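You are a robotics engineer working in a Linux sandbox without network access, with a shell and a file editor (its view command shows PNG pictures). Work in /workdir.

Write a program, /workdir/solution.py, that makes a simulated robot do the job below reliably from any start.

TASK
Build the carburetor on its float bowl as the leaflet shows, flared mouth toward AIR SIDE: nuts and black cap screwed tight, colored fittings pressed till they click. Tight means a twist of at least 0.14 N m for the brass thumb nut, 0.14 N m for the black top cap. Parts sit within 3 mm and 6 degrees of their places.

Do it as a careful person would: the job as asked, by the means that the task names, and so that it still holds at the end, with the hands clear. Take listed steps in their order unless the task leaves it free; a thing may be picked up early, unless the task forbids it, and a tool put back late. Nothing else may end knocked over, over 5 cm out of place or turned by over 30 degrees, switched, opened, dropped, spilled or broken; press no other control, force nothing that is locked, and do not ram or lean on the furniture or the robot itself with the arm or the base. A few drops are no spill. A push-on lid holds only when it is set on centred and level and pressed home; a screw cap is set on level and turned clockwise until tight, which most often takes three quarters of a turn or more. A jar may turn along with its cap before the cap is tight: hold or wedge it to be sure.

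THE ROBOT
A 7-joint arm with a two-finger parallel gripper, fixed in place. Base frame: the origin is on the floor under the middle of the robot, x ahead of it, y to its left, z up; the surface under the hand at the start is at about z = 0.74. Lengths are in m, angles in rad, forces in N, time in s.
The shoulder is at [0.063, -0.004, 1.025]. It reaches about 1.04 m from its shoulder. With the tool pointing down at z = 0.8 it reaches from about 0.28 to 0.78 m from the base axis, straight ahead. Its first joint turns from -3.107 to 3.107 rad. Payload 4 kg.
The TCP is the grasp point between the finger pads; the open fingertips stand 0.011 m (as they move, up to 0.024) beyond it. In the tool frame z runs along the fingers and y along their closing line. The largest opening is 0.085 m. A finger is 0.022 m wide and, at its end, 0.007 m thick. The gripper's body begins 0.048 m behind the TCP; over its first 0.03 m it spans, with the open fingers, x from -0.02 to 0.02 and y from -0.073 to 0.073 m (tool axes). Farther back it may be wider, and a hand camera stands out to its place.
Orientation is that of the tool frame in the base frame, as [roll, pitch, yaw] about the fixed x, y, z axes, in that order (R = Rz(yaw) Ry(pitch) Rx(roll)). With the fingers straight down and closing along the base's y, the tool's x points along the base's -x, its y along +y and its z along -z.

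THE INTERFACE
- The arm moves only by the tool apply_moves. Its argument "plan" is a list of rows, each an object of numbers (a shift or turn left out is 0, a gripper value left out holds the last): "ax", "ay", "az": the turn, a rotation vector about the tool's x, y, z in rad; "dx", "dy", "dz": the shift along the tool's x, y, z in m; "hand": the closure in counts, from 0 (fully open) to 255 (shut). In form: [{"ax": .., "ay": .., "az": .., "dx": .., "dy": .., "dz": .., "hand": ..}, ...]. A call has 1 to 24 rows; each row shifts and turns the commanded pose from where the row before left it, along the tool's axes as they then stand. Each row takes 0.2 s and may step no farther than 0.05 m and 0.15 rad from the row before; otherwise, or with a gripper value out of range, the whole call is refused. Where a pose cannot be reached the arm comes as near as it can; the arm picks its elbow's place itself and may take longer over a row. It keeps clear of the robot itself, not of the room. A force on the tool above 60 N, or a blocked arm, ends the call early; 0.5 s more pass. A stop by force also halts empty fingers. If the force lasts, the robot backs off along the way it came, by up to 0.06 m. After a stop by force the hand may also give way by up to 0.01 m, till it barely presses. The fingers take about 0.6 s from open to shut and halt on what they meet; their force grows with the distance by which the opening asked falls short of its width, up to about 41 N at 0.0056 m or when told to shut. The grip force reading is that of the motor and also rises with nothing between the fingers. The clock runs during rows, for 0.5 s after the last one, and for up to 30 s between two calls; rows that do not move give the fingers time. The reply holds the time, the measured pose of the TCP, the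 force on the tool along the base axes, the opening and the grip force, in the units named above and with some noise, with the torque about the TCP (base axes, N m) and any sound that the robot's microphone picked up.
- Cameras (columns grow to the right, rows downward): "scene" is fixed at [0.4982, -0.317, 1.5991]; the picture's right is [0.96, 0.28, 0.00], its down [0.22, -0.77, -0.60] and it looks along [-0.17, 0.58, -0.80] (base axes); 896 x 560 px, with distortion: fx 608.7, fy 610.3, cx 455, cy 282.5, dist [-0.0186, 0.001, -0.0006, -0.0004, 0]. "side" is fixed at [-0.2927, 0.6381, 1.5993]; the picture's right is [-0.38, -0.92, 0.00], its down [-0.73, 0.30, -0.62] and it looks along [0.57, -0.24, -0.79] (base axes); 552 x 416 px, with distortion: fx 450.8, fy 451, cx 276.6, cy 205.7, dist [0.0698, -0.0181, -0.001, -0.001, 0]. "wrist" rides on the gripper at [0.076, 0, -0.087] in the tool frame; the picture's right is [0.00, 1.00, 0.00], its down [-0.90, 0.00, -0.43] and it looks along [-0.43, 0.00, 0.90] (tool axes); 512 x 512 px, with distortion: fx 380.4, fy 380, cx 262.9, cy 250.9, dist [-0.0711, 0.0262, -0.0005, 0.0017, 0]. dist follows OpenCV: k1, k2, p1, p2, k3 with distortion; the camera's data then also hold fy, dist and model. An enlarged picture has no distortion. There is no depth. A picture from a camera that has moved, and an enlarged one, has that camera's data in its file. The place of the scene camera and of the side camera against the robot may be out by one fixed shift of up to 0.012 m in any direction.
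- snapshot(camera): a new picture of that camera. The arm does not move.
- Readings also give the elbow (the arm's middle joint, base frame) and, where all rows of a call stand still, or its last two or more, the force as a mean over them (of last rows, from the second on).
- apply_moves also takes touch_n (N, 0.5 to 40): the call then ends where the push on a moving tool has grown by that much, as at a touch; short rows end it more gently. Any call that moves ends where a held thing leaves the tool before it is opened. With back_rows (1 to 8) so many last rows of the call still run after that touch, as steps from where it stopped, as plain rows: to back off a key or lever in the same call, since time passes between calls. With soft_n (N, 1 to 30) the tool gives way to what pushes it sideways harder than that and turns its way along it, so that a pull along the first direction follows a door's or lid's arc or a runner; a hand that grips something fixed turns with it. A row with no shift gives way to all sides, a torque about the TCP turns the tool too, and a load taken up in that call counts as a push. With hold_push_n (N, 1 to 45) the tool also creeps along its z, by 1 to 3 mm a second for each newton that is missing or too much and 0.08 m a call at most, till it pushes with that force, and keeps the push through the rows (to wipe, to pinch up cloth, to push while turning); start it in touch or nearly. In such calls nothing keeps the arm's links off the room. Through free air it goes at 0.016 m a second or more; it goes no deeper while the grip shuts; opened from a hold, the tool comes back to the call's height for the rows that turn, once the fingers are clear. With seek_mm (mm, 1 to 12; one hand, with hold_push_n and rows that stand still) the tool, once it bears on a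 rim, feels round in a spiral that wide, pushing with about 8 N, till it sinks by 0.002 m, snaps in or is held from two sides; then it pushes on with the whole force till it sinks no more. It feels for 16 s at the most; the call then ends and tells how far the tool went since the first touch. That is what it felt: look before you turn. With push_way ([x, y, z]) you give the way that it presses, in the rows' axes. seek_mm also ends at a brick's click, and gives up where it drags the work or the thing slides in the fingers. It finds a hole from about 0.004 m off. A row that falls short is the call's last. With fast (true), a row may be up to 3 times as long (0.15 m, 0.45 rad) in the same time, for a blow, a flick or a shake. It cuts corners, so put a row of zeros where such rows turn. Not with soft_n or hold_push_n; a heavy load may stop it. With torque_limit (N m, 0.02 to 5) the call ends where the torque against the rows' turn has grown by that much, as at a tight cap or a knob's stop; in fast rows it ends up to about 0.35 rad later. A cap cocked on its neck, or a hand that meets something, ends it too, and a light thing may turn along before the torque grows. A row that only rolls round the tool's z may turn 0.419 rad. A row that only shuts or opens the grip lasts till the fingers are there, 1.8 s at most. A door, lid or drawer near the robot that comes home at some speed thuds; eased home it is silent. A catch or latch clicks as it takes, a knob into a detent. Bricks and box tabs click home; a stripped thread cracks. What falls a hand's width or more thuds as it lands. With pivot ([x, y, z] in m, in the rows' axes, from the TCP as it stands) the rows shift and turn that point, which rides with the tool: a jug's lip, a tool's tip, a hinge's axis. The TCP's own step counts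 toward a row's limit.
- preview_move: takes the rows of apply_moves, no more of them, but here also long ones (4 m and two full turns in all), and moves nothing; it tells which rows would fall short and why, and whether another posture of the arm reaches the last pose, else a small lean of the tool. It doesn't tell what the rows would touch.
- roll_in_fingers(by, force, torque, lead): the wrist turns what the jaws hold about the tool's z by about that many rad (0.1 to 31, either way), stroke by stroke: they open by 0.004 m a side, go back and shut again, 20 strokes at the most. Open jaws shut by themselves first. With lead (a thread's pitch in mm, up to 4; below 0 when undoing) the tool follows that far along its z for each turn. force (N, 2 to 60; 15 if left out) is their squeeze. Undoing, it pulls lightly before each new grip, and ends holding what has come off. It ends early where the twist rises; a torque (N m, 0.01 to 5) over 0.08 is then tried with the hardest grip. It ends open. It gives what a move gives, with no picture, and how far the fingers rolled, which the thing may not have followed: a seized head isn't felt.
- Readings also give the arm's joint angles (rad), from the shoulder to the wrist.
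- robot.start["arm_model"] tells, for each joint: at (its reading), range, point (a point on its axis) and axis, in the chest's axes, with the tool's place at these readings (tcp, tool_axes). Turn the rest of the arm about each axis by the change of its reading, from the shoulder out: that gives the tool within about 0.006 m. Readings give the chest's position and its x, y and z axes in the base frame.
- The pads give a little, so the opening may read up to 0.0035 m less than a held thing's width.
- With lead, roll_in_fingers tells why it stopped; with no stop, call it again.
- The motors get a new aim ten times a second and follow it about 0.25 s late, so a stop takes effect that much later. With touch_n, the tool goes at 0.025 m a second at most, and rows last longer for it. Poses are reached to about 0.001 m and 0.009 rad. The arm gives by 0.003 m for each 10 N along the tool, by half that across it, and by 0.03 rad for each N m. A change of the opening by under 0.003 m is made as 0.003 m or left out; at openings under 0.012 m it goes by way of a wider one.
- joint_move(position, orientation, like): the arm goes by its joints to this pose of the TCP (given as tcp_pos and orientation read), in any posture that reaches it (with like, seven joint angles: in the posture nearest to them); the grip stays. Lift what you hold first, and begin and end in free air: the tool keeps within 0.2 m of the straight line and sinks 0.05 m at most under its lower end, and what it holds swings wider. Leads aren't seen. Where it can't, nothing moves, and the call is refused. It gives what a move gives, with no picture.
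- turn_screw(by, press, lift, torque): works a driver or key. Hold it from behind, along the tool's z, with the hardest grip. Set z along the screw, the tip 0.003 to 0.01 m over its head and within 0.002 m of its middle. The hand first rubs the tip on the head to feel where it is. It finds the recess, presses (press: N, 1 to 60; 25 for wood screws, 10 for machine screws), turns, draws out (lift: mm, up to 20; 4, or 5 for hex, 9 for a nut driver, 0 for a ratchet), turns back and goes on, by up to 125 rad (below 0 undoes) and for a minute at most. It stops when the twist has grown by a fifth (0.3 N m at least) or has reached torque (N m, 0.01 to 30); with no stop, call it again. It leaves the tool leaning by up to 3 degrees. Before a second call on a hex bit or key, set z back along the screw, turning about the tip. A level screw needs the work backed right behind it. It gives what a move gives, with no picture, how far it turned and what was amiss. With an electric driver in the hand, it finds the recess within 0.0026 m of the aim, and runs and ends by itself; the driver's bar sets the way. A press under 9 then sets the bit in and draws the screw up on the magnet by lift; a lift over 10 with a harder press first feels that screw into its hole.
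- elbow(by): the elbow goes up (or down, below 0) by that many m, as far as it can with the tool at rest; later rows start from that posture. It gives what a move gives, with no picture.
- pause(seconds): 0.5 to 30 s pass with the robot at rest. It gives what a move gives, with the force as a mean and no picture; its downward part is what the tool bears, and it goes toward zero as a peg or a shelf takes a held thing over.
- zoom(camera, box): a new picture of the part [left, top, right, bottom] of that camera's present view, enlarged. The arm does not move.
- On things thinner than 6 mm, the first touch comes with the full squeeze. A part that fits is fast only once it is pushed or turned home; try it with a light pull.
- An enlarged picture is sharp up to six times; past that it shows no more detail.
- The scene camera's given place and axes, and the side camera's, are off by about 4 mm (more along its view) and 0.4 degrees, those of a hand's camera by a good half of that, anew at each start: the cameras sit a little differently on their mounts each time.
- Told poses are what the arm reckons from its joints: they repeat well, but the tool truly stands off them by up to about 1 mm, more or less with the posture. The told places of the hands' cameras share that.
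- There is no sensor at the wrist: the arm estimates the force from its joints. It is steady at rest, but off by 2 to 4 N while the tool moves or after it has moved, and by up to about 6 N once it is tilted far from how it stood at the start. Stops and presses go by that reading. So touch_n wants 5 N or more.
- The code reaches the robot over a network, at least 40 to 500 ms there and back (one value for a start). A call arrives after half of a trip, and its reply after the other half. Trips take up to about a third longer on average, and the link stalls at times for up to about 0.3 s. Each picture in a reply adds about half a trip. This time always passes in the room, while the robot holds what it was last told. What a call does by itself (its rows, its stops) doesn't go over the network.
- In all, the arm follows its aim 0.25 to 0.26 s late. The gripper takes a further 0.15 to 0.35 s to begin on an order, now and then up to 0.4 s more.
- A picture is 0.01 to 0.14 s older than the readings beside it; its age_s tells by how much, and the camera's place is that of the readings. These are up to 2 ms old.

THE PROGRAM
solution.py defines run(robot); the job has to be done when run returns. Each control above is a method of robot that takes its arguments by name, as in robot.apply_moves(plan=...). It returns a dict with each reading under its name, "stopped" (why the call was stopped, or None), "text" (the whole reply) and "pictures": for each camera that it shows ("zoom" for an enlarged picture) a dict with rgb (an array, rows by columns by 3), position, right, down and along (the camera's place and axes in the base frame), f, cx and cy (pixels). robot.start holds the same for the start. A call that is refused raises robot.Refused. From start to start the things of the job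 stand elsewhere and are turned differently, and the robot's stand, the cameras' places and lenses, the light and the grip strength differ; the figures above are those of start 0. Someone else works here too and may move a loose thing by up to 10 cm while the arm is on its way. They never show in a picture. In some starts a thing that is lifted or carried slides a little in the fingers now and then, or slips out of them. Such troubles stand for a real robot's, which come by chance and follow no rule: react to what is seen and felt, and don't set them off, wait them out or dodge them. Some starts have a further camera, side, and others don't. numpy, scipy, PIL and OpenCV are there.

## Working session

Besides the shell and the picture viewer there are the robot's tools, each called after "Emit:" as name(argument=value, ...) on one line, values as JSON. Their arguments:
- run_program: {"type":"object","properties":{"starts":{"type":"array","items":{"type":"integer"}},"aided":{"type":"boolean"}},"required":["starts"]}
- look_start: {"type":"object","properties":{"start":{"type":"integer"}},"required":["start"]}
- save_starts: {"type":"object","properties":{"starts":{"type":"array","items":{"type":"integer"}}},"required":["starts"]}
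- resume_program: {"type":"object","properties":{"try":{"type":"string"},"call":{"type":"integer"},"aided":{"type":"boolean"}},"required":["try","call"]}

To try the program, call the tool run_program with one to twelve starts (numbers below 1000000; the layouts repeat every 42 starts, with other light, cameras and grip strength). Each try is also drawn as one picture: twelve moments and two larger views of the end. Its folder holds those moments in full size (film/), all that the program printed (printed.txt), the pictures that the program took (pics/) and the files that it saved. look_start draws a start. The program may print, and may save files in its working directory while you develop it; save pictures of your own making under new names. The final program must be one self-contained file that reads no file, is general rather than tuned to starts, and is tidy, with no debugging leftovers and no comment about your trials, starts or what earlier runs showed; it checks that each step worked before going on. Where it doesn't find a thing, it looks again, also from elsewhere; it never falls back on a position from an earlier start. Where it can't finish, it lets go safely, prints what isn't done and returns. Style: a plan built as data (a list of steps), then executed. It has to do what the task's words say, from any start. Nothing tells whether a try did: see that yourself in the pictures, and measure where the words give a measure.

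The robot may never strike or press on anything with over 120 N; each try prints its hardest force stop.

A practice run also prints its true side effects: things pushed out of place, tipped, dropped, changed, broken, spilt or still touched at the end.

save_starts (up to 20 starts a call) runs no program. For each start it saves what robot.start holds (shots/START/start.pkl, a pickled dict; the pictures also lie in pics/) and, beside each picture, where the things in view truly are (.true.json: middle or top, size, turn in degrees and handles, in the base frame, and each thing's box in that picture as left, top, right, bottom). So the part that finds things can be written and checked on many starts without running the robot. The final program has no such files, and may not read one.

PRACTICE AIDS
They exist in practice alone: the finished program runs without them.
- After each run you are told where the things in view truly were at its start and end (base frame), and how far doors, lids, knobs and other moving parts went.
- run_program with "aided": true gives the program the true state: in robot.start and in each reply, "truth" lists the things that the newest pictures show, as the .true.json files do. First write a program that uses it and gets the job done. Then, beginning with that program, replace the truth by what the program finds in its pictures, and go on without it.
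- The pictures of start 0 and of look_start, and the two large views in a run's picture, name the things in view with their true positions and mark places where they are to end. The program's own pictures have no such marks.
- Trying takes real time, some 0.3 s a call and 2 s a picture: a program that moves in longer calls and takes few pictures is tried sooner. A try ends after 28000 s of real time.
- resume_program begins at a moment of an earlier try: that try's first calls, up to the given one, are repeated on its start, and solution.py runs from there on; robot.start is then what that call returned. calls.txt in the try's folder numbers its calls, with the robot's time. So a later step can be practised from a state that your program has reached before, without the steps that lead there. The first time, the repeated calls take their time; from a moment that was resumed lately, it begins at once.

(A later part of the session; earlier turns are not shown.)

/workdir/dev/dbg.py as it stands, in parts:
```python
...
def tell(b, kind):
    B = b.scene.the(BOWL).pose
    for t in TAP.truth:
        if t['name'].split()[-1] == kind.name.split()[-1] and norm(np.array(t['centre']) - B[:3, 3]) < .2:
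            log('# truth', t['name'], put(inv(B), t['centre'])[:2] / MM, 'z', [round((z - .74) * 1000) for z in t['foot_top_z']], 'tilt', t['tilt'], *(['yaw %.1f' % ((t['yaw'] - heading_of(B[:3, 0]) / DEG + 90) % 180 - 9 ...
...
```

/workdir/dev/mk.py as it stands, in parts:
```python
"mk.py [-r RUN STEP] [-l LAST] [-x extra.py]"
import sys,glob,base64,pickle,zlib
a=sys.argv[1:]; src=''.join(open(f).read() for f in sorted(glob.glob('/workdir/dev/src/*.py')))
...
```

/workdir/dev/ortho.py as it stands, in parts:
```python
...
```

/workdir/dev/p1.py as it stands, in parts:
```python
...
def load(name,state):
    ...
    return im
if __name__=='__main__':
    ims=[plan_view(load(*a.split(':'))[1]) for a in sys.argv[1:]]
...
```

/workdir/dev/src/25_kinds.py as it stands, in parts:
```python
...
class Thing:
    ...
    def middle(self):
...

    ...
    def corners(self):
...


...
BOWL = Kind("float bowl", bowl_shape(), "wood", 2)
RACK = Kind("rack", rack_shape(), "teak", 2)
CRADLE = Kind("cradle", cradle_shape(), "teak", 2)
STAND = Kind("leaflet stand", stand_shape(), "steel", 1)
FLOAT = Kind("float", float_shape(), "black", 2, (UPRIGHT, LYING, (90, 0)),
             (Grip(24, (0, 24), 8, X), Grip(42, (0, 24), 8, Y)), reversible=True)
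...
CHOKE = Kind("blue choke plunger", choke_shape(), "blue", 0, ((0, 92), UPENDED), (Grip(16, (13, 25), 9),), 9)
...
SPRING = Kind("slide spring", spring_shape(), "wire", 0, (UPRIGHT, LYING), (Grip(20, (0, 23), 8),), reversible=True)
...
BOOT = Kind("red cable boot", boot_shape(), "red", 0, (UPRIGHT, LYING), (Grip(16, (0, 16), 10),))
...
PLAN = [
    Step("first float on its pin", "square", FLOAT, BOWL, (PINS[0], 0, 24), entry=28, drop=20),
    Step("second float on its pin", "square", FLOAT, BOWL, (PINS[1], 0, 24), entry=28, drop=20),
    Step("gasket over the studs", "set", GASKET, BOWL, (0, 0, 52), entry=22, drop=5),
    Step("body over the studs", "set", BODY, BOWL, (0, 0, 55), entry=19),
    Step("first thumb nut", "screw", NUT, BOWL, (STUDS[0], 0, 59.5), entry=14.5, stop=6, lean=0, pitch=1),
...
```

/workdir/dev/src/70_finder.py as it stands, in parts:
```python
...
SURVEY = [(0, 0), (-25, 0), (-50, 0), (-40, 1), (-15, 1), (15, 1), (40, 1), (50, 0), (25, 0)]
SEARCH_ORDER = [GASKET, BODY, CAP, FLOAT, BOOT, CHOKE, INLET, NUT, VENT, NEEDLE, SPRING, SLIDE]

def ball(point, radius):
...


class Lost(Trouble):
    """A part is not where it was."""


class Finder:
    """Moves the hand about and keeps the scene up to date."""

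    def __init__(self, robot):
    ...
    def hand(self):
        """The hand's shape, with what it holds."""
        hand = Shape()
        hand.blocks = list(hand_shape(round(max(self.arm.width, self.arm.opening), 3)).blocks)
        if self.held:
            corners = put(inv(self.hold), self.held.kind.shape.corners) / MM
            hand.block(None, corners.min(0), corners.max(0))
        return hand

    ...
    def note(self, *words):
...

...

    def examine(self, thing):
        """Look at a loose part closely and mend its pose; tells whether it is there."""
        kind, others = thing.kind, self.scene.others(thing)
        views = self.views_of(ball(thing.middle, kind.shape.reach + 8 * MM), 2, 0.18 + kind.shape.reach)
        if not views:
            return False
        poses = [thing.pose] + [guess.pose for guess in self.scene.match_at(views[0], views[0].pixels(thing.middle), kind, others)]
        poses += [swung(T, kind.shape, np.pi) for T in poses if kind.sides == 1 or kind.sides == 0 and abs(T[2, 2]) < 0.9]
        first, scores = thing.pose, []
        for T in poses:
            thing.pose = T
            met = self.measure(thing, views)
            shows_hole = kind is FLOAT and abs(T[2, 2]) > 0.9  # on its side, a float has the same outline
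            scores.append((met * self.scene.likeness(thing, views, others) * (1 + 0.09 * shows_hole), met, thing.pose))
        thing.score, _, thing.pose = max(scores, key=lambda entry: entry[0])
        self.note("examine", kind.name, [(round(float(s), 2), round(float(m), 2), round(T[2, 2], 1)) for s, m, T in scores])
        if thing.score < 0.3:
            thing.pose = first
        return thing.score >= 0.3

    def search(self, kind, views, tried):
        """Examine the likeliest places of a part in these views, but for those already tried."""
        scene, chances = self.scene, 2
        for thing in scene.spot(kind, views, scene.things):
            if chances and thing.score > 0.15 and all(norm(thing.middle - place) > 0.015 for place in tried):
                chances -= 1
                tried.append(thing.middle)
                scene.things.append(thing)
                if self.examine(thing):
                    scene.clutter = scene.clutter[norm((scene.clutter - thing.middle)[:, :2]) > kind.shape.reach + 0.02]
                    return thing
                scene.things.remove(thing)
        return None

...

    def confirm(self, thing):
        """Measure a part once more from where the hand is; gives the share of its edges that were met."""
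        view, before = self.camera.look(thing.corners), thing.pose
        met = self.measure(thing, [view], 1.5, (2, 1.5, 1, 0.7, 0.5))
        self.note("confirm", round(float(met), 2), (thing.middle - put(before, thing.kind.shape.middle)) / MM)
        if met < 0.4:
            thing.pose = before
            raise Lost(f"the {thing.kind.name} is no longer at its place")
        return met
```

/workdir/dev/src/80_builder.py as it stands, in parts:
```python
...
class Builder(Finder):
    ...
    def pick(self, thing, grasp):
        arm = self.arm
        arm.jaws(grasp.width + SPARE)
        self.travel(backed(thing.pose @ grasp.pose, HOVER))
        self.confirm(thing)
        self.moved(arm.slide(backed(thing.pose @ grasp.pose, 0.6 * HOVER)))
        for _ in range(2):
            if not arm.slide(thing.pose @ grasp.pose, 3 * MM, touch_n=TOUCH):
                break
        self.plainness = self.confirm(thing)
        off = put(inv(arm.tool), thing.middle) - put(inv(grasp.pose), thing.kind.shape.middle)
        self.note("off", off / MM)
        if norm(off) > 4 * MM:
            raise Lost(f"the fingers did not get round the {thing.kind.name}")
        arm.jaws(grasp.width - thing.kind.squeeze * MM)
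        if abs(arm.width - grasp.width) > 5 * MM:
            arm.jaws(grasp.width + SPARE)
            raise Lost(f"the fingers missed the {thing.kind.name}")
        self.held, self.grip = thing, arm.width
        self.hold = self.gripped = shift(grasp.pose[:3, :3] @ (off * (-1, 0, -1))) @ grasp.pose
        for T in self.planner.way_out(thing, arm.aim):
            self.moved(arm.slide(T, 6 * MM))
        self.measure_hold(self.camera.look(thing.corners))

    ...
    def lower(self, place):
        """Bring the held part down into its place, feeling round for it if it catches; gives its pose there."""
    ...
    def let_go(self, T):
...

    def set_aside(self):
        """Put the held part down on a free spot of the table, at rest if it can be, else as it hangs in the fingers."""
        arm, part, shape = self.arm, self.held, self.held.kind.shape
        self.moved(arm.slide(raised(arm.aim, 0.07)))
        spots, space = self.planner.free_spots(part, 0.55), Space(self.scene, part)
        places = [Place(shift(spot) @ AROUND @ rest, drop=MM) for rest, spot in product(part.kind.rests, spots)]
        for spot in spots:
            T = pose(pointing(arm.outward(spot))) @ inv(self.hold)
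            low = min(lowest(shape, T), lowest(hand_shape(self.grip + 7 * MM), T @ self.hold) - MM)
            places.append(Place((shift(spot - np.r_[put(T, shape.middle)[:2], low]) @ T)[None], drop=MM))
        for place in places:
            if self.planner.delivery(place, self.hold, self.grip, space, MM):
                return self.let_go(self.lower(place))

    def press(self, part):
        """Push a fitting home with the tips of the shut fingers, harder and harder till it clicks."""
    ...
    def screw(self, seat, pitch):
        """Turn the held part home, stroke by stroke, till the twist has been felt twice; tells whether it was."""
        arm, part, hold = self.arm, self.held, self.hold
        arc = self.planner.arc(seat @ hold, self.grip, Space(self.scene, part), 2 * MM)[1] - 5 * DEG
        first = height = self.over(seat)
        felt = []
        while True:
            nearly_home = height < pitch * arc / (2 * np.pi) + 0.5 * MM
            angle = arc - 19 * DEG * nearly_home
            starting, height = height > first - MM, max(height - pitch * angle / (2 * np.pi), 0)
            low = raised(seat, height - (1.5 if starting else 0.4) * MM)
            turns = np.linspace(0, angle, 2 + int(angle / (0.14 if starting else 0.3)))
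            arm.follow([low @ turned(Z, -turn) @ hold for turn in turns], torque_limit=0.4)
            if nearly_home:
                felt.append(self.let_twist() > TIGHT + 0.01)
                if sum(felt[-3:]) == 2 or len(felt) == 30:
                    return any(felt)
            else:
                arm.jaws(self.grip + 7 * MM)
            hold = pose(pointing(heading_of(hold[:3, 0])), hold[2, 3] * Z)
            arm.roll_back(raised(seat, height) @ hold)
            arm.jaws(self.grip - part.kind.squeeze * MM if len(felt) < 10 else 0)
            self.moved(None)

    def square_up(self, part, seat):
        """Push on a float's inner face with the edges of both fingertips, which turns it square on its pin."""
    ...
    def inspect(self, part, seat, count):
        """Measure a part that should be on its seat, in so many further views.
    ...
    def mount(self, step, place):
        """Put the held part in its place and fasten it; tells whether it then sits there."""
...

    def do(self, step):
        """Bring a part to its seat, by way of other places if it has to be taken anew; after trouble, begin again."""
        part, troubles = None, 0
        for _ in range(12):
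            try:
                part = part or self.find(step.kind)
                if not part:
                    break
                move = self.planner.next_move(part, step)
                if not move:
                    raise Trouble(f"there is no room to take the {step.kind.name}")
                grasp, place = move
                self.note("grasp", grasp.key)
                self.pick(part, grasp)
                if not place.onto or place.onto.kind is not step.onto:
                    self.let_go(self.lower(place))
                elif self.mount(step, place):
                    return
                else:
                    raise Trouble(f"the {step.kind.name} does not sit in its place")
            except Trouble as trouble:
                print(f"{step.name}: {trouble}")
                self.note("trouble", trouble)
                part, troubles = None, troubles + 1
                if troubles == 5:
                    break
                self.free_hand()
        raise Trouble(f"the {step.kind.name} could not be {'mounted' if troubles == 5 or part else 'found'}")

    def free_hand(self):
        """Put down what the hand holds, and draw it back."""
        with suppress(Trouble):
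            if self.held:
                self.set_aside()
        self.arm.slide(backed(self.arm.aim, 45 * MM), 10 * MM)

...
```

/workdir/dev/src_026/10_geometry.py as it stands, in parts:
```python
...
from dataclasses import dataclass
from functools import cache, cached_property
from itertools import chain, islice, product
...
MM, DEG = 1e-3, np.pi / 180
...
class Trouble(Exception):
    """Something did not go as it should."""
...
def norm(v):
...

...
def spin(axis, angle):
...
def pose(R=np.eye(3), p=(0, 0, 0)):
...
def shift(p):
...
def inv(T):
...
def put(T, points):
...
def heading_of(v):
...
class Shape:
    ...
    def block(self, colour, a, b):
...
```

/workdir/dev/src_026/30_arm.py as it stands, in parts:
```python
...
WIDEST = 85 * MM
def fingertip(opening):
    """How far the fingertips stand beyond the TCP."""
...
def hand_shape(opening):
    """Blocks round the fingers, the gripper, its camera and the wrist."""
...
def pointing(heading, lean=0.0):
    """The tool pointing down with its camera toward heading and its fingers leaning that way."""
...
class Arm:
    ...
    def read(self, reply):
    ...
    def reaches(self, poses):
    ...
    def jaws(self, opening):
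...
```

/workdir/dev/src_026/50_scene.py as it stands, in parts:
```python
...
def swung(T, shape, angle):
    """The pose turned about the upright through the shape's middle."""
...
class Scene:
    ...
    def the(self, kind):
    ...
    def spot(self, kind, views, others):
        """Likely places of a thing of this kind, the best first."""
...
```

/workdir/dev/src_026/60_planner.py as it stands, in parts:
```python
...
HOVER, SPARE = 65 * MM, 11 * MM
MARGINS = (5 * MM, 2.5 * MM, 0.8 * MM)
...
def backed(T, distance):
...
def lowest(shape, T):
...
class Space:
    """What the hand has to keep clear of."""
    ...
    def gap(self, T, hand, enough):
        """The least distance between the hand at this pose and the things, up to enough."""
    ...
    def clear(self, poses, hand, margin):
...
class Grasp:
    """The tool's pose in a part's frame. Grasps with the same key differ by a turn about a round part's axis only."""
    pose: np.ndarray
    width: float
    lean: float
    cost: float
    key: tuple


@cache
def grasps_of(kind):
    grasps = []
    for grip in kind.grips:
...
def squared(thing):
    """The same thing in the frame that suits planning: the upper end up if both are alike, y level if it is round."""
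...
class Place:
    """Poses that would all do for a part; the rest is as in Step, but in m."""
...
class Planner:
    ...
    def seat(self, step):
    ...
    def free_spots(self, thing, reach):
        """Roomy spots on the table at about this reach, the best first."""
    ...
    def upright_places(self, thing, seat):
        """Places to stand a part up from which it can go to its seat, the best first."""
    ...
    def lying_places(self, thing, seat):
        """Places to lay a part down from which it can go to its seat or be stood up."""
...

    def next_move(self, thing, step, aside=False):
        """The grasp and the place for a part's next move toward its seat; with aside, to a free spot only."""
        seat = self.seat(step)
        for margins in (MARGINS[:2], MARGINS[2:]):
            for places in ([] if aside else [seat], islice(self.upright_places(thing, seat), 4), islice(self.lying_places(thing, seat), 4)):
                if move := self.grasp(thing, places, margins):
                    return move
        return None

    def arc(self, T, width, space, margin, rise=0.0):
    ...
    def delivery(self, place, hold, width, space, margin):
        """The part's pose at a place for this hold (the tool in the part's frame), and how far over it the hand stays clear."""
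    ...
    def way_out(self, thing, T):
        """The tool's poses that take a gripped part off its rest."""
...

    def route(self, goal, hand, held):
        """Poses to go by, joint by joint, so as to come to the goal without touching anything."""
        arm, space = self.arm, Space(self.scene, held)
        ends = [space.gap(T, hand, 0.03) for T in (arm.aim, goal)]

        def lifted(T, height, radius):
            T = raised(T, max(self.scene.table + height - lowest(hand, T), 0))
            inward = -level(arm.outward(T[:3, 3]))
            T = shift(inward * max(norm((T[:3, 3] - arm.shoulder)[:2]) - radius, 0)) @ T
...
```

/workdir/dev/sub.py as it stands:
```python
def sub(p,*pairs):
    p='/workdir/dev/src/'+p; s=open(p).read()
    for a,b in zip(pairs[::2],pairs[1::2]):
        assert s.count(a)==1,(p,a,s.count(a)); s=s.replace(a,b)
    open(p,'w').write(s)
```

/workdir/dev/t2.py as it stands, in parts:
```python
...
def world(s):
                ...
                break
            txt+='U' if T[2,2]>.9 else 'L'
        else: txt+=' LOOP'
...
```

```bash
cd /workdir; cat > dev/p2.py <<'E'
exec(open('/workdir/dev/p1.py').read().split("if __name__")[0])
arm,S,P=load('026_start2','step13'); th=S.the(BOOT); B=inv(S.the(BOWL).pose)
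print(put(B,th.middle), heading_of((B@th.pose)[:3,2])/DEG, norm(th.middle[:2]))
def best(S,th):
    frame=squared(th); gs=grasps_of(th.kind); tools=np.array([frame@g.pose for g in gs])
    kept=np.flatnonzero((tools[:,2,2]<-.4)&(abs(tools[:,2,1])<.52)&arm.reaches(tools)&arm.reaches(tools@shift(-HOVER*Z)))
    sp=Space(S,th); out=[]
    for k in kept:
        hand=hand_shape(gs[k].width+SPARE)
        if lowest(hand,tools[k])<S.table+.8*MM or lowest(hand_shape(gs[k].width),tools[k])<S.table+.8*MM: continue
        g=[sp.gap(T,hand,.02) for T in [backed(tools[k],b*HOVER) for b in (0,.25,.6,1)]+P.way_out(th,tools[k])]
        out.append((min(g),k,g))
    out.sort(key=lambda e:-e[0]); print(len(kept),len(out))
    for m,k,g in out[:4]: print(gs[k].key,np.array(g)/MM,(B@tools[k])[:3,2],(B@tools[k])[:3,0])
best(S,th)
S.things=[t for t in S.things if t.kind in (BOWL,STAND,RACK,CRADLE,BOOT)]; best(S,th)
S.things=[t for t in S.things if t.kind in (BOWL,RACK,CRADLE,BOOT)]; best(S,th)
E
python3 dev/p2.py
```

```text
[-0.03  0.15  0.01] -104.89801824205996 0.7486550282009065
1354 202
(16, 60, np.float64(8.5), 0, 0) [0.26 4.64 0.04 0.04 3.31 5.04] [ 0.13  0.48 -0.87] [0.22 0.84 0.5 ]
(16, -90, np.float64(4.0), 6, 0) [0.   0.   0.   4.88 0.   0.  ] [-0.  0. -1.] [-0.26 -0.97 -0.  ]
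(16, -90, np.float64(5.5), 2.5, 0) [0.   0.   0.   7.75 0.   0.69] [-0.  0. -1.] [-0.26 -0.97 -0.  ]
(16, -90, np.float64(5.5), 4, 0) [0.   0.   0.   7.11 0.   0.  ] [-0.  0. -1.] [-0.26 -0.97 -0.  ]
1354 202
(16, 60, np.float64(8.5), 0, 0) [ 0.26  8.05 14.1  20.    3.31 15.58] [ 0.13  0.48 -0.87] [0.22 0.84 0.5 ]
(16, -90, np.float64(4.0), 6, 0) [0.   0.   0.   4.88 0.   0.  ] [-0.  0. -1.] [-0.26 -0.97 -0.  ]
(16, -90, np.float64(5.5), 2.5, 0) [0.   0.   0.   7.75 0.   0.69] [-0.  0. -1.] [-0.26 -0.97 -0.  ]
(16, -90, np.float64(5.5), 4, 0) [0.   0.   0.   7.11 0.   0.  ] [-0.  0. -1.] [-0.26 -0.97 -0.  ]
1354 202
(16, -90, np.float64(4.0), 6, 0) [20. 20. 20. 20. 20. 20.] [-0.  0. -1.] [-0.26 -0.97 -0.  ]
(16, -90, np.float64(5.5), 2.5, 0) [20. 20. 20. 20. 20. 20.] [-0.  0. -1.] [-0.26 -0.97 -0.  ]
(16, -90, np.float64(5.5), 4, 0) [20. 20. 20. 20. 20. 20.] [-0.  0. -1.] [-0.26 -0.97 -0.  ]
(16, -90, np.float64(5.5), 6, 0) [20. 20. 20. 20. 20. 20.] [-0.  0. -1.] [-0.26 -0.97 -0.  ]
```

View /workdir/shots/2/pics/000_side.png

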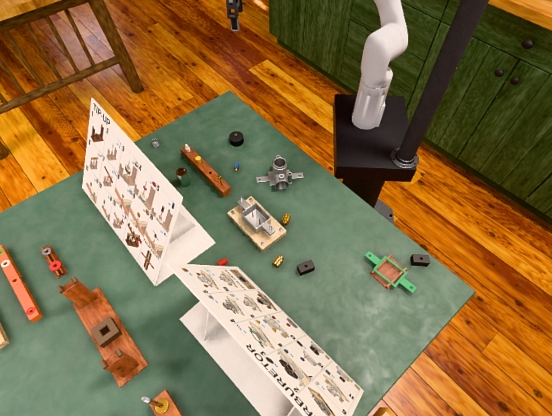

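```bash
cd /workdir/dev; sed -n 1,12p d5.py; cat > p3.py <<'E'
from t2 import *
def pinches(P,thing):
    arm,S=P.arm,P.scene; sp=Space(S,thing); out=[]; corners=thing.corners
    for heading,lean,roll in product(np.arange(0,360,15)*DEG,np.arange(-45,46,15)*DEG,(0,-10*DEG,10*DEG)):
        R=pointing(heading,lean)@spin(X,roll); span=corners@R[:,1]; width=round(np.ptp(span),3)
        point=thing.middle+(span.min()+np.ptp(span)/2-thing.middle@R[:,1])*R[:,1]
        hand=hand_shape(width+SPARE)
        for past in (4,2,0):
            T=pose(R,point+(past*MM-fingertip(width))*R[:,2])
            if min(lowest(hand,T),lowest(hand_shape(width-6*MM),T))>S.table+.8*MM: break
        else: continue
        way=[backed(T,b*HOVER) for b in (0,.25,.6,1)]+P.way_out(thing,T)
        if not arm.reaches(way).all(): continue
        out.append((min(sp.gap(Q,hand,.012) for Q in way)/MM,heading/DEG,lean/DEG,roll/DEG,width/MM,past))
    return sorted(out,reverse=True)
for s,kind in ((2,BOOT),(7,BOOT),(12,BOOT),(26,BOOT),(26,CHOKE),(27,SPRING)):
    arm,S,ang,d=world(s); P=Planner(arm,S); th=S.the(kind); B=inv(S.the(BOWL).pose)
    print(s,kind.name,put(B,th.middle),heading_of((B@th.pose)[:3,2])/DEG,norm(th.middle[:2]))
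    for when in ('start','due'):
        if when=='due':
            for step in PLAN:
                if step.kind is kind: break
                t=next(t for t in S.things if t.kind is step.kind and t.loose); t.pose=P.seat(step).poses[0]; t.loose=False
        step=next(x for x in PLAN if x.kind is kind); pose0=th.pose
        o=pinches(P,th); print('  ',when,'normal',P.next_move(th,step,True) is not None,sum(x[0]>2.5 for x in o),np.round(o[:3],1).tolist()); th.pose=pose0
E
python3 p3.py
```

```text
from d3 import *
import json
from truth import truth
from ortho import bowlT
def filview(f):
    j=json.load(open(f[:-4]+'.json')); j['rgb']=cv2.imread(f)[:,:,::-1].copy(); v=View(j)
    v.tool=v.told@inv(NOM); v.blind|=v.draw(hand_shape(.085),v.tool)>0; return v
def scene(s,V):
    "true things fitted to the views"
    B=bowlT(s); out=[('bowl',bowl_shape(),B),('rack',rack_shape(),B@shift((.255,0,0)))]
    for t in truth(s):
        k=kind_of(t)
2 red cable boot [-0.032  0.145  0.008] -105.0 0.7491441783795693
   start normal True 32 [[12.0, 300.0, 0.0, 10.0, 29.0, 2.0], [12.0, 300.0, -15.0, 10.0, 29.0, 0.0], [12.0, 285.0, -30.0, 0.0, 29.0, 0.0]]
   due normal True 22 [[12.0, 300.0, 0.0, 10.0, 29.0, 2.0], [12.0, 135.0, 0.0, 0.0, 29.0, 4.0], [12.0, 135.0, 0.0, -10.0, 29.0, 2.0]]
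7 red cable boot [0.316 0.023 0.008] -175.0 0.7066158786780835
   start normal False 0 [[0.0, 345.0, 30.0, 0.0, 22.0, 0.0], [0.0, 345.0, 15.0, 10.0, 23.0, 0.0], [0.0, 345.0, 15.0, 0.0, 22.0, 4.0]]
   due normal False 0 [[0.0, 345.0, 30.0, 0.0, 22.0, 0.0], [0.0, 345.0, 15.0, 10.0, 23.0, 0.0], [0.0, 345.0, 15.0, 0.0, 22.0, 4.0]]
12 red cable boot [-0.002  0.087  0.008] -146.0 0.7073400879350752
   start normal True 111 [[12.0, 345.0, 15.0, -10.0, 18.0, 0.0], [12.0, 330.0, 15.0, -10.0, 21.0, 0.0], [12.0, 315.0, 0.0, 0.0, 25.0, 4.0]]
   due normal False 7 [[12.0, 90.0, -15.0, 0.0, 29.0, 2.0], [12.0, 75.0, -15.0, -10.0, 29.0, 0.0], [10.1, 270.0, 15.0, 0.0, 29.0, 2.0]]
26 red cable boot [-0.09  -0.018  0.008] 152.0 0.6334611274577154
   start normal False 0 [[1.4, 315.0, 30.0, 0.0, 23.0, 0.0], [0.0, 345.0, 30.0, 0.0, 29.0, 0.0], [0.0, 345.0, 15.0, 10.0, 29.0, 0.0]]
   due normal False 0 [[1.4, 315.0, 30.0, 0.0, 23.0, 0.0], [1.4, 135.0, -30.0, 0.0, 23.0, 0.0], [0.0, 345.0, 30.0, 0.0, 29.0, 0.0]]
26 blue choke plunger [-0.03   0.078  0.008] -124.00000000000001 0.7304587599584249
   start normal True 61 [[12.0, 240.0, 0.0, 0.0, 26.0, 4.0], [12.0, 240.0, 0.0, -10.0, 25.0, 4.0], [12.0, 240.0, -15.0, 0.0, 26.0, 4.0]]
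   due normal False 4 [[12.0, 60.0, 0.0, -10.0, 26.0, 2.0], [12.0, 45.0, 0.0, -10.0, 23.0, 2.0], [7.3, 45.0, 0.0, 0.0, 23.0, 4.0]]
27 slide spring [0.067 0.066 0.011] 0.0 0.7707308220124585
   start normal True 13 [[7.4, 225.0, -15.0, -10.0, 24.0, 4.0], [7.4, 45.0, 15.0, 10.0, 24.0, 4.0], [7.1, 45.0, 15.0, 0.0, 20.0, 4.0]]
   due normal False 1 [[5.8, 30.0, 0.0, 10.0, 24.0, 4.0], [1.5, 240.0, -15.0, -10.0, 24.0, 4.0], [1.5, 60.0, 15.0, 10.0, 24.0, 4.0]]
```

```bash
cd /workdir; python3 - <<'E'
import sys,re; sys.path.insert(0,'dev')
from sub import sub
sub('60_planner.py',
'''    """The tool's pose in a part's frame. Grasps with the same key differ by a turn about a round part's axis only."""
    pose: np.ndarray
    width: float
    lean: float
    cost: float
    key: tuple
''','''    """The tool's pose in a part's frame. Grasps with the same key differ by a turn about a round part's axis only.

    give: how much narrower the part can get by turning between the shutting fingers.
    """
    pose: np.ndarray
    width: float
    lean: float = 0
    cost: float = 0
    key: tuple = ()
    give: float = 0
''',
'''    def next_move(self, thing, step, aside=False):
        """The grasp and the place for a part's next move toward its seat; with aside, to a free spot only."""
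        seat = self.seat(step)
        for margins in (MARGINS[:2], MARGINS[2:]):
            for places in ([] if aside else [seat], islice(self.upright_places(thing, seat), 4), islice(self.lying_places(thing, seat), 4)):
                if move := self.grasp(thing, places, margins):
                    return move
        return None
''','''    def next_move(self, thing, step):
        """The grasp and the place for a part's next move toward its seat, or None."""
        seat = self.seat(step)
        for margins in (MARGINS[:2], MARGINS[2:]):
            for places in ([seat], islice(self.upright_places(thing, seat), 4), islice(self.lying_places(thing, seat), 4)):
                if move := self.grasp(thing, places, margins):
                    return move
            if move := self.pinch(thing, margins[-1]):
                return move
        return None
''',
'''    def route(self, goal''','''    def pinch(self, thing, margin):
        """Any grasp that will lift a hemmed-in part off the table, and a place for it in the open; or None."""
        around, without, table = Space(self.scene), Space(self.scene, thing), self.scene.table
        middle, corners, narrowest = thing.middle, thing.corners, min(grip.width for grip in thing.kind.grips) * MM
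        if corners[:, 2].min() > table + 3 * MM or norm((without.points - middle)[:, :2]).min() > 0.07:
            return None
        grasps = []
        for heading, lean, roll, aside in product(range(0, 360, 15), (0, -15, 15, -30, 30), (0, -10, 10), (0, -4, 4, -8, 8)):
            axes = pointing(heading * DEG, lean * DEG) @ spin(X, roll * DEG)
            span = (corners - middle) @ axes[:, 1]
            width = round(np.ptp(span), 3)
            if width + SPARE > WIDEST:
                continue
            tools = (pose(axes, middle + axes @ (aside * MM, span.min() + width / 2, past * MM - fingertip(width))) for past in (5, 3, 1))
            for T in islice((T for T in tools if lowest(hand_shape(width + SPARE), T) > table + 1.5 * MM), 1):
                cost = 0.1 * abs(aside) + 0.01 * abs(lean) + 0.03 * abs(roll) + 0.05 * (T[2, 3] - table) / MM
                grasps.append(Grasp(inv(thing.pose) @ T, width, cost=cost, give=max(width - narrowest, 0)))
        turns = np.array([swung(thing.pose, thing.kind.shape, k * 15 * DEG) for k in range(24)])
        places = [Place(shift((spot - middle) * (1, 1, 0)) @ turns, drop=MM) for spot in self.free_spots(thing, 0.55)]
        for room, grasp in product((2 * margin, margin), sorted(grasps, key=lambda grasp: grasp.cost)):
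            T, hand = thing.pose @ grasp.pose, hand_shape(grasp.width + SPARE)
            way = [backed(T, back * HOVER) for back in (0, 0.25, 0.6, 1)] + self.way_out(thing, T)
            if without.clear(way, hand, room) and around.clear([T], hand, 0.8 * MM) and self.arm.reaches(way).all():
                for place in places:
                    if self.delivery(place, grasp.pose, grasp.width, without, 2 * MM):
                        return grasp, place
        return None

    def route(self, goal''')
sub('80_builder.py',
'''        arm.jaws(grasp.width - thing.kind.squeeze * MM)
        if abs(arm.width - grasp.width) > 5 * MM:
''','''        arm.jaws(grasp.width - grasp.give - thing.kind.squeeze * MM)
        if not -grasp.give - 5 * MM < arm.width - grasp.width < 5 * MM:
''',
'''        arm, part, hold = self.arm, self.held, self.hold
        arc = self.planner.arc(seat @ hold, self.grip, Space(self.scene, part), 2 * MM)[1] - 5 * DEG
        first''','''        arm, part, hold, space = self.arm, self.held, self.hold, Space(self.scene, self.held)
        grip = part.kind.grips[0]
        deep = pose(pointing(0), ((grip.zone[1] - grip.bite - 1) * MM + fingertip(self.grip)) * Z)
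        arc = self.planner.arc(seat @ hold, self.grip, space, 2 * MM)[1] - 5 * DEG
        start, full_arc = self.planner.arc(seat @ deep, self.grip, space, 2 * MM)
        first''',
'''            hold = pose(pointing(heading_of(hold[:3, 0])), hold[2, 3] * Z)
''','''            hold, arc = inv(seat) @ start, full_arc - 5 * DEG
''',
'''                    self.let_go(self.lower(place))
                elif''','''                    self.let_go(self.lower(place))
                    part = None if grasp.give else part
                elif''')
sub('70_finder.py',
'''    def examine(self, thing):
        """Look at a loose part closely and mend its pose; tells whether it is there."""''','''    def examine(self, thing):
        """Look at a loose part closely and mend its pose and its score; tells whether it is surely there."""''',
'''        if not views:
            return False
''','''        if not views:
            thing.score = 0
            return False
''',
'''        first, scores = thing.pose, []
''','''        scores = []
''',
'''        if thing.score < 0.3:
            thing.pose = first
        return thing.score >= 0.3
''','''        return thing.score > SURE
''',
'''SEARCH_ORDER = ''','''SURE, LIKELY = 0.5, 0.35
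SEARCH_ORDER = ''')
s=open('dev/src/70_finder.py').read()
a=s.index('    def search('); b=s.index('    def confirm(')
s=s[:a]+'''    def candidates(self, kind):
        """Places where a loose part of this kind may be: where it was, round about there, and all over the table."""
        scene, tried = self.scene, []
        known = max((thing for thing in scene.things if thing.kind is kind and thing.loose), key=lambda thing: thing.score, default=None)
        looks = [partial(self.sweep, aside) for aside in (0, 12, -12)]
        if known:
            looks.insert(0, partial(self.views_of, ball(np.r_[known.middle[:2], scene.table], 0.15), 2, 0.33))
            scene.things.remove(known)
            yield known
        for look in looks:
            new = (thing for thing in scene.spot(kind, look(), scene.things)
                   if thing.score > 0.15 and all(norm(thing.middle - place) > 0.015 for place in tried))
            for thing in islice(new, 3):
                tried.append(thing.middle)
                yield thing

    def find(self, kind):
        """A loose part of this kind, measured from close by."""
        scene, seen = self.scene, []
        for thing in self.candidates(kind):
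            seen.append(thing)
            scene.things.append(thing)
            sure = self.examine(thing)
            scene.things.remove(thing)
            if sure:
                break
        best = max(seen, key=lambda thing: thing.score, default=None)
        if not best or best.score < LIKELY:
            raise Hopeless(f"the {kind.name} was not found")
        scene.things.append(best)
        scene.clutter = scene.clutter[norm((scene.clutter - best.middle)[:, :2]) > kind.shape.reach + 0.02]
        return best

'''+s[b:]
s=s.replace('''    """A part is not where it was."""
''','''    """A part is not where it was."""


class Hopeless(Trouble):
    """Trying again would not help."""
''')
open('dev/src/70_finder.py','w').write(s)
sub('10_geometry.py','from functools import cache, cached_property','from functools import cache, cached_property, partial')
s=open('dev/src/80_builder.py').read()
a=s.index('    def do(self'); b=s.index('    def free_hand(')
s=s[:a]+'''    def do(self, step):
        """Bring a part to its seat, by way of other places if it has to be taken anew; after trouble, begin again."""
        part, troubles = None, 0
        for _ in range(16):
            try:
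                part = part or self.find(step.kind)
                move = self.planner.next_move(part, step)
                if not move:
                    raise (Hopeless if troubles > 1 else Trouble)(f"there is no room to take the {step.kind.name}")
                grasp, place = move
                self.note("grasp", grasp.key, grasp.give)
                self.pick(part, grasp)
                if not place.onto or place.onto.kind is not step.onto:
                    self.let_go(self.lower(place))
                    part = None if grasp.give else part
                elif self.mount(step, place):
                    return
                else:
                    raise Trouble(f"the {step.kind.name} does not sit in its place")
            except Hopeless:
                raise
            except Trouble as trouble:
                print(f"{step.name}: {trouble}")
                self.note("trouble", trouble)
                part, troubles = None, troubles + 1
                if troubles == 8:
                    break
                self.free_hand()
        raise Trouble(f"the {step.kind.name} could not be mounted")

'''+s[b:]
open('dev/src/80_builder.py','w').write(s)
s=open('dev/t2.py').read()
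s=s.replace("txt+='U' if T[2,2]>.9 else 'L'","txt+='P' if not g.key else 'U' if T[2,2]>.9 else 'L'")
open('dev/t2.py','w').write(s)
E
cd dev; grep -n "exec\|src" d3.py d2.py d1.py | head -5; (python3 t2.py 7 12 27 > o1.txt 2>&1 & python3 t2.py 2 26 13 > o2.txt 2>&1; wait); cat o1.txt o2.txt
```

```text
7 -0 0.266 nut 30U 0a100|nut 30U 0a90|plung 47U 0|slide 15h22|boot 0P 30h3 22s
12 2 0.258 nut 30U 0a90|nut 0L 30U 0a90|inlet 15|plung 15L 32U 0|boot 15P 30h3 26s
27 2 0.217 float 30h18|nut 30U 0a90|nut 30U 0a90|inlet 15|plung 2L 47U 0|sprin 10r10P 0h2|boot 0L 30h3 31s
2 5 0.201 nut 0P 30U 0a90|nut 0L 30U 0a90|plung 32U 0|sprin 15h5|boot 30L 30h3 36s
26 5 0.270 float 15h16|nut 0L 30U 0a90|nut 30U 0a90|plung 0P 32U 0|boot 15P 30h3 23s
13 5 0.236 nut 60U 0a100|nut 33r15U 0a90|plung 2L 47U 0|boot 0L 30h3 21s
```

```bash
cd /workdir; python3 - <<'E'
import sys,re; sys.path.insert(0,'dev')
from sub import sub
sub('70_finder.py','''        scene.clutter = scene.clutter[norm((scene.clutter - best.middle)[:, :2]) > kind.shape.reach + 0.02]
''','''        scene.clutter = scene.clutter[norm(scene.clutter - best.middle) > kind.shape.reach + 0.02]
''')
E
awk '/^== 3/,/^== 4/' runs/026_start3/log.txt | cut -c1-140 | head -32; python3 dev/p1.py 026_start3:step03 026_start2:step05; grep -n -B3 -A3 "no room" runs/026_start2/log.txt | head -12 | cut -c1-160
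```

```text
== 3 body over the studs call 115 cpu 61 wall 487
  116 joint {} z=193.9 F=[ 3.  -1.5 -3.3] tz=-0.160 w=64.0 g=0  
  118 joint {} z=178.9 F=[ 0.9 -0.9 -1.1] tz=-0.220 w=64.0 g=0  
# examine carburetor body [(0.72, 0.83, 1.0), (0.71, 0.82, 1.0), (0.28, 0.35, 1.0), (0.43, 0.54, 1.0)]
# grasp (41, 0, 51.5, 0, 0)
  120 apply {'n': 1, 'hand': 99} z=178.8 F=[ 1.  -0.9 -0.9] tz=-0.220 w=52.2 g=0  
  121 joint {} z=137.9 F=[ 1.5 -1.6 -1.3] tz=-0.040 w=52.2 g=0  
# confirm 0.79 [0.  0.2 0. ]
  123 apply {'n': 2} z=111.2 F=[ 1.  -0.4  2.1] tz=-0.150 w=52.2 g=0  
  124 apply {'touch_n': 6, 'n': 13} z=72.5 F=[ 2.7 -1.   0.4] tz=0.020 w=52.2 g=0  
# confirm 0.81 [0.1 0.1 0. ]
# off [-0.1  0.4 -0.2]
  126 apply {'n': 1, 'hand': 156} z=72.9 F=[ 2.5 -1.4  0.6] tz=0.020 w=39.2 g=37  
  127 apply {'n': 2} z=82.8 F=[ 1.8 -1.6 -5.6] tz=-0.100 w=39.2 g=37  
  128 apply {'n': 6} z=117.4 F=[ 2.4  0.  -3.6] tz=-0.120 w=39.2 g=37  
# hold 0.81 [ 0.1  0.3  0.3 -0.  -0.1 -0.1]
#   err [ 0.8 -0.5 -1.1] tilt 0/0 
# trouble no free way for the hand
  130 apply {'n': 4} z=187.1 F=[ 0.9 -2.  -3.2] tz=-0.200 w=39.2 g=37  
  131 joint {} z=173.3 F=[ 3.7 -1.  -4.2] tz=-0.120 w=39.2 g=37  
  132 joint {} z=87.8 F=[ 2.5 -1.8 -2.6] tz=-0.180 w=39.2 g=36  
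# hold 0.70 [ 0.1  0.3  0.3  0.  -0.1 -0.1]
#   err [ 0.4 -1.4 -1.6] tilt 0/0 
  134 apply {'n': 3} z=76.8 F=[ 0.2 -1.5 -1.9] tz=-0.140 w=39.2 g=37  
# hold 0.74 [ 0.1  0.2  0.3  0.  -0.2 -0.1]
#   err [ 0.6 -1.5 -1.5] tilt 0/0 
  136 apply {'n': 1} z=76.4 F=[ 0.4 -1.9 -3. ] tz=-0.210 w=39.2 g=37  
  137 apply {'touch_n': 6, 'n': 3} z=72.9 F=[ 0.7 -1.1 -1. ] tz=-0.160 w=39.2 g=37  
# over -0.05
  138 apply {'n': 1, 'hand': 113} z=71.8 F=[ 1.4 -1.3  0.1] tz=-0.220 w=47.3 g=0  
  139 apply {'n': 6} z=117.5 F=[ 0.6 -1.7 -2. ] tz=-0.180 w=47.3 g=0  
  140 apply {'n': 5} z=162.4 F=[ 0.6 -0.8 -1.8] tz=-0.260 w=47.3 g=0  
423-  353 joint {} z=122.6 F=[-1.2  1.1  1.6] tz=-0.390 w=29.9 g=0  
424-  354 joint {} z=148.4 F=[ 0.4  0.3 -0.7] tz=-0.170 w=29.9 g=0  
425-# examine thumb nut [(0.76, 0.92, 0.0), (0.31, 0.51, 1.0), (0.76, 0.92, 0.0), (0.37, 0.56, -1.0), (0.41, 0.54, 0.0), (0.42, 0.55, -0.0)]
426:# trouble there is no room to take the thumb nut
427-  356 apply {'n': 5} z=194.0 F=[-1.   1.7  0.3] tz=-0.200 w=29.9 g=0  
428-  357 joint {} z=123.9 F=[-0.5  1.1  2.1] tz=-0.240 w=29.9 g=0  
429-  358 joint {} z=104.0 F=[-0.7  1.2  1.3] tz=-0.220 w=29.9 g=0  
--
1067-  864 joint {} z=93.8 F=[-0.9 -0.2  2.3] tz=-0.080 w=56.8 g=0  
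1068-  866 joint {} z=98.5 F=[-0.3  1.2  1.2] tz=-0.310 w=56.8 g=0  
1069-# examine red cable boot [(0.84, 0.95, -0.0), (0.34, 0.45, 1.0), (0.84, 0.95, 0.0), (0.25, 0.32, 0.0), (0.31, 0.4, -0.0)]
1070:# trouble there is no room to take the red cable boot
```

View /workdir/dev/a.png

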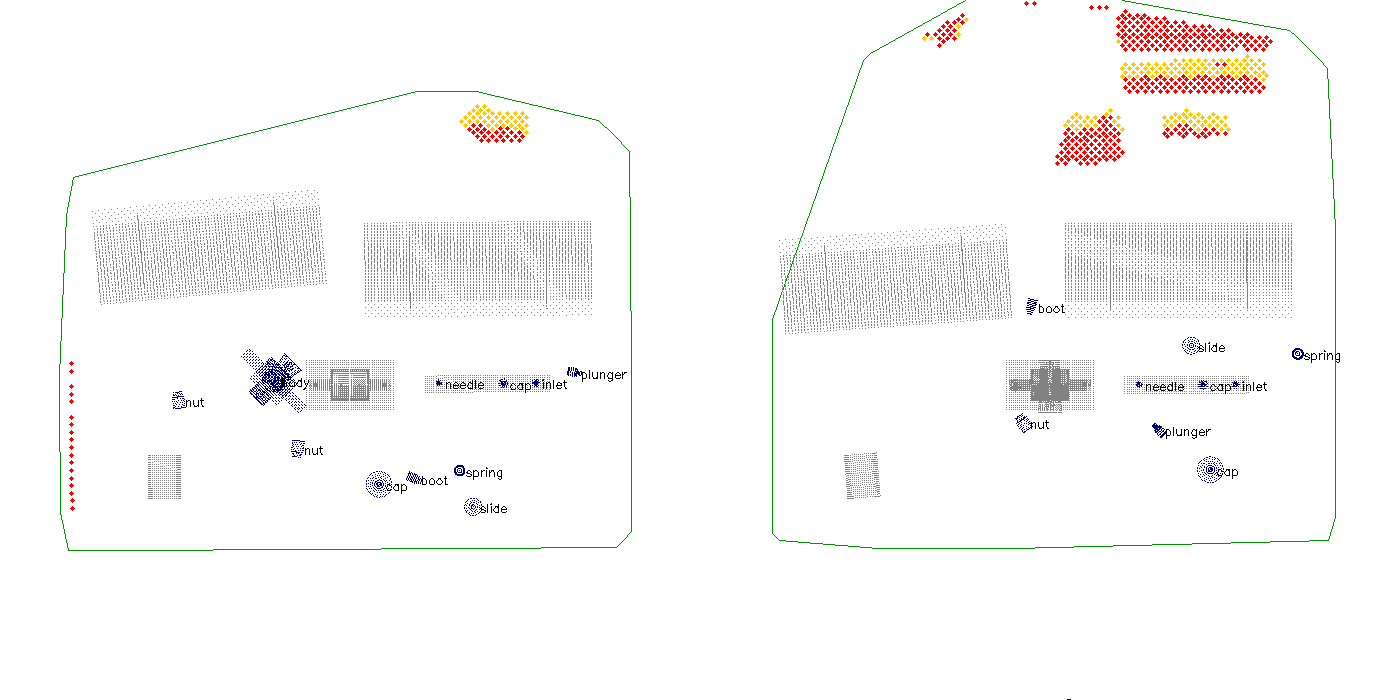

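```bash
cd /workdir; python3 - <<'E'
import sys,re; sys.path.insert(0,'dev')
from sub import sub
sub('70_finder.py','''            corners = put(inv(self.hold), self.held.kind.shape.corners) / MM
            hand.block(None, corners.min(0), corners.max(0))
''','''            shape = self.held.kind.shape
            for corners in [corners for corners, _ in shape.solids] if shape.reach > 0.04 else [shape.corners]:
                corners = put(inv(self.hold), corners) / MM
                hand.block(None, corners.min(0), corners.max(0))
''')
E
cat > dev/exp/sq1.py <<'E'
def experiment(b):
    bowl=b.scene.the(BOWL)
    for step in PLAN[:2]:
        seat=b.planner.seat(step).poses[0]
        part=min((t for t in b.scene.things if t.kind is FLOAT),key=lambda t:norm(t.pose[:3,3]-seat[:3,3]))
        for k in range(2):
            b.inspect(part,seat,2); tell(b,FLOAT); b.square_up(part,seat)
        b.inspect(part,seat,2); tell(b,FLOAT)
E
python3 dev/mk.py -r 026_start2 2 -x dev/exp/sq1.py; ls -d runs/026_start2*
```

```text
/workdir/runs/026_start2 call 91
runs/026_start2
```

Emit:
resume_program(try="026_start2", call=91, aided=true)

```text
start 2: the program ran to its end; ended at 411 s after 58 calls; force stops 0; side effects: none; picture: runs/027_start2/film.png
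truly, at the start (base frame, m): black float middle [0.255, 0.58, 0.752], turned -64.0 degrees; black float middle [-0.049, 0.537, 0.752], turned 90.0 degrees; green bowl gasket middle [0.034, 0.576, 0.755], turned -40.0 degrees; carburetor body middle [0.343, 0.276, 0.779], turned -169.0 degrees; throttle slide middle [0.637, 0.314, 0.769], turned -27.0 degrees; brass jet needle middle [0.517, 0.333, 0.778], turned -45.0 degrees; slide spring middle [0.765, 0.163, 0.752], turned -107.0 degrees; brass thumb nut middle [0.316, 0.434, 0.751], turned 79.0 degrees; brass thumb nut middle [0.329, 0.566, 0.751], turned -121.0 degrees; black top cap middle [0.499, 0.127, 0.758], turned -31.0 degrees; red cable boot middle [0.479, 0.576, 0.748], turned -150.0 degrees; blue choke plunger middle [0.484, 0.247, 0.748], turned -11.0 degrees; yellow vent cap middle [0.601, 0.247, 0.773], turned -45.0 degrees; white fuel inlet middle [0.643, 0.205, 0.779], turned -45.0 degrees
truly, at the end (base frame, m): black float middle [0.388, 0.461, 0.776], turned -45.0 degrees; black float middle [0.411, 0.437, 0.776], turned -45.0 degrees; green bowl gasket middle [0.034, 0.576, 0.755], turned -40.0 degrees; carburetor body middle [0.343, 0.276, 0.779], turned -169.0 degrees; throttle slide middle [0.637, 0.314, 0.769], turned -27.0 degrees; brass jet needle middle [0.517, 0.333, 0.778], turned -45.0 degrees; slide spring middle [0.765, 0.163, 0.752], turned -107.0 degrees; brass thumb nut middle [0.316, 0.434, 0.751], turned 79.0 degrees; brass thumb nut middle [0.329, 0.566, 0.751], turned -121.0 degrees; black top cap middle [0.499, 0.127, 0.758], turned -31.0 degrees; red cable boot middle [0.479, 0.576, 0.748], turned -150.0 degrees; blue choke plunger middle [0.484, 0.247, 0.748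], turned -11.0 degrees; yellow vent cap middle [0.601, 0.247, 0.773], turned -45.0 degrees; white fuel inlet middle [0.643, 0.205, 0.779], turned -45.0 degrees; carburetor leaflet middle [0.342, 0.796, 0.873], turned -41.0 degrees; tip-up leaflet middle [0.726, 0.436, 0.873], turned 135.0 degrees
```

```bash
cd /workdir; cut -c1-140 runs/027_start2/log.txt | grep -v joint | head -60
```

```text
# check 0.93 [ 0.8 -0.1  0.   1.2 -0.8  0.4]
# truth black float [-14.4   0.1] z [24, 48] tilt 0 yaw -0.0
# truth black float [16.7 -1.4] z [24, 48] tilt 0 yaw -3.0
  97 apply {'n': 1, 'hand': 195} z=131.3 F=[-0.1  2.3  2.7] tz=-0.160 w=20.0 g=0  
  100 apply {'n': 2} z=76.2 F=[-0.4 -0.9  1.6] tz=-0.140 w=20.0 g=0  
  101 apply {'touch_n': 9.0, 'n': 6} z=70.7 F=[0.4 0.6 2.3] tz=-0.190 w=20.0 g=0  
  102 apply {'touch_n': 9.0, 'n': 6} z=71.0 F=[ 1.  -2.9  4.3] tz=-0.150 w=20.0 g=0  
# squared 1.85 0.84 [ 1.  -2.9  4.3]
  103 apply {'n': 3} z=105.1 F=[0.4 1.6 0. ] tz=-0.280 w=20.0 g=0  
# check 0.78 [-0.3  0.1  0.3  0.6  0.   1.2]
# truth black float [-15.8   0.1] z [24, 48] tilt 0 yaw -0.0
# truth black float [16.7 -1.4] z [24, 48] tilt 0 yaw -3.0
  109 apply {'n': 1, 'hand': 195} z=130.9 F=[1.7 1.6 1. ] tz=-0.200 w=20.0 g=0  
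  112 apply {'n': 2} z=76.0 F=[1.2 1.6 1.2] tz=-0.270 w=20.0 g=0  
  113 apply {'touch_n': 9.0, 'n': 6} z=70.7 F=[-1.1 -0.5  1.9] tz=0.000 w=20.0 g=0  
  114 apply {'touch_n': 9.0, 'n': 6} z=71.4 F=[ 2.2 -3.2  5. ] tz=-0.150 w=20.0 g=0  
# squared 2.00 1.24 [ 2.2 -3.2  5. ]
  115 apply {'n': 3} z=105.6 F=[-2.3 -0.5 -0.3] tz=-0.160 w=20.0 g=0  
# check 0.80 [-0.2  0.1  0.2 -0.6 -0.3 -0.9]
# truth black float [-15.8   0.1] z [24, 48] tilt 0 yaw -0.0
# truth black float [16.7 -1.4] z [24, 48] tilt 0 yaw -3.0
# check 0.87 [ 0.5 -0.9  0.1 -0.9 -2.5 -2.4]
# truth black float [-15.8   0.1] z [24, 48] tilt 0 yaw -0.0
# truth black float [16.7 -1.4] z [24, 48] tilt 0 yaw -3.0
  126 apply {'n': 1, 'hand': 195} z=131.1 F=[-1.2 -0.8 -0.4] tz=-0.230 w=20.0 g=0  
  129 apply {'n': 2} z=75.8 F=[ 1.3  1.  -0.8] tz=0.020 w=20.0 g=0  
  130 apply {'touch_n': 9.0, 'n': 7} z=70.9 F=[0.5 1.  2.8] tz=-0.030 w=20.0 g=0  
  131 apply {'touch_n': 9.0, 'n': 6} z=70.1 F=[-1.9  4.3  0.9] tz=0.040 w=20.0 g=0  
# squared 2.76 -0.06 [-1.9  4.3  0.9]
  132 apply {'n': 3} z=105.0 F=[2.2 2.2 0.5] tz=0.070 w=20.0 g=0  
# check 0.86 [ 1.1 -0.4  0.   0.6 -0.2 -0.4]
# truth black float [-15.8   0.1] z [24, 48] tilt 0 yaw -0.0
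# truth black float [17.4 -0.7] z [24, 48] tilt 0 yaw -0.0
  138 apply {'n': 1, 'hand': 195} z=131.3 F=[-2.6 -0.5 -0.4] tz=-0.180 w=20.0 g=0  
  141 apply {'n': 2} z=76.1 F=[ 0.1  0.9 -0.6] tz=0.020 w=20.0 g=0  
  142 apply {'touch_n': 9.0, 'n': 7} z=71.3 F=[0.7 0.  2.7] tz=0.020 w=20.0 g=0  
  143 apply {'touch_n': 9.0, 'n': 6} z=70.0 F=[-0.8  1.5  2. ] tz=0.040 w=20.0 g=0  
# squared 2.97 -0.16 [-0.8  1.5  2. ]
  144 apply {'n': 3} z=104.9 F=[ 2.3  1.6 -0.5] tz=0.060 w=20.0 g=0  
# check 0.86 [ 1.1 -0.3  0.2  0.3 -0.5  1.2]
# truth black float [-15.8   0.1] z [24, 48] tilt 0 yaw -0.0
# truth black float [17.4 -0.7] z [24, 48] tilt 0 yaw -0.0
```

```bash
cd /workdir; grep "truth black float" runs/026_start{9,6,2}/log.txt; python3 dev/mk.py -r 026_start9 2 -x dev/exp/sq1.py
```

```text
runs/026_start9/log.txt:# truth black float [-15.2   0.2] z [24, 48] tilt 0 yaw -0.6
runs/026_start9/log.txt:# truth black float [  2.2 -93.4] z [0, 24] tilt 0 yaw 15.4
runs/026_start9/log.txt:# truth black float [-15.    0.2] z [24, 48] tilt 0 yaw -0.0
runs/026_start9/log.txt:# truth black float [17.6 -1.3] z [24, 48] tilt 0 yaw 8.0
runs/026_start6/log.txt:# truth black float [-15.4   0.3] z [24, 48] tilt 0 yaw 1.5
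runs/026_start6/log.txt:# truth black float [-15.1   0.2] z [24, 48] tilt 0 yaw 2.0
runs/026_start6/log.txt:# truth black float [16.   1.6] z [24, 48] tilt 0 yaw 7.0
runs/026_start2/log.txt:# truth black float [-16.4   0.3] z [24, 48] tilt 0 yaw 1.7
runs/026_start2/log.txt:# truth black float [-15.8   0.1] z [24, 48] tilt 0 yaw 2.0
runs/026_start2/log.txt:# truth black float [16.7  0.1] z [24, 48] tilt 0 yaw -8.0
/workdir/runs/026_start9 call 87
```

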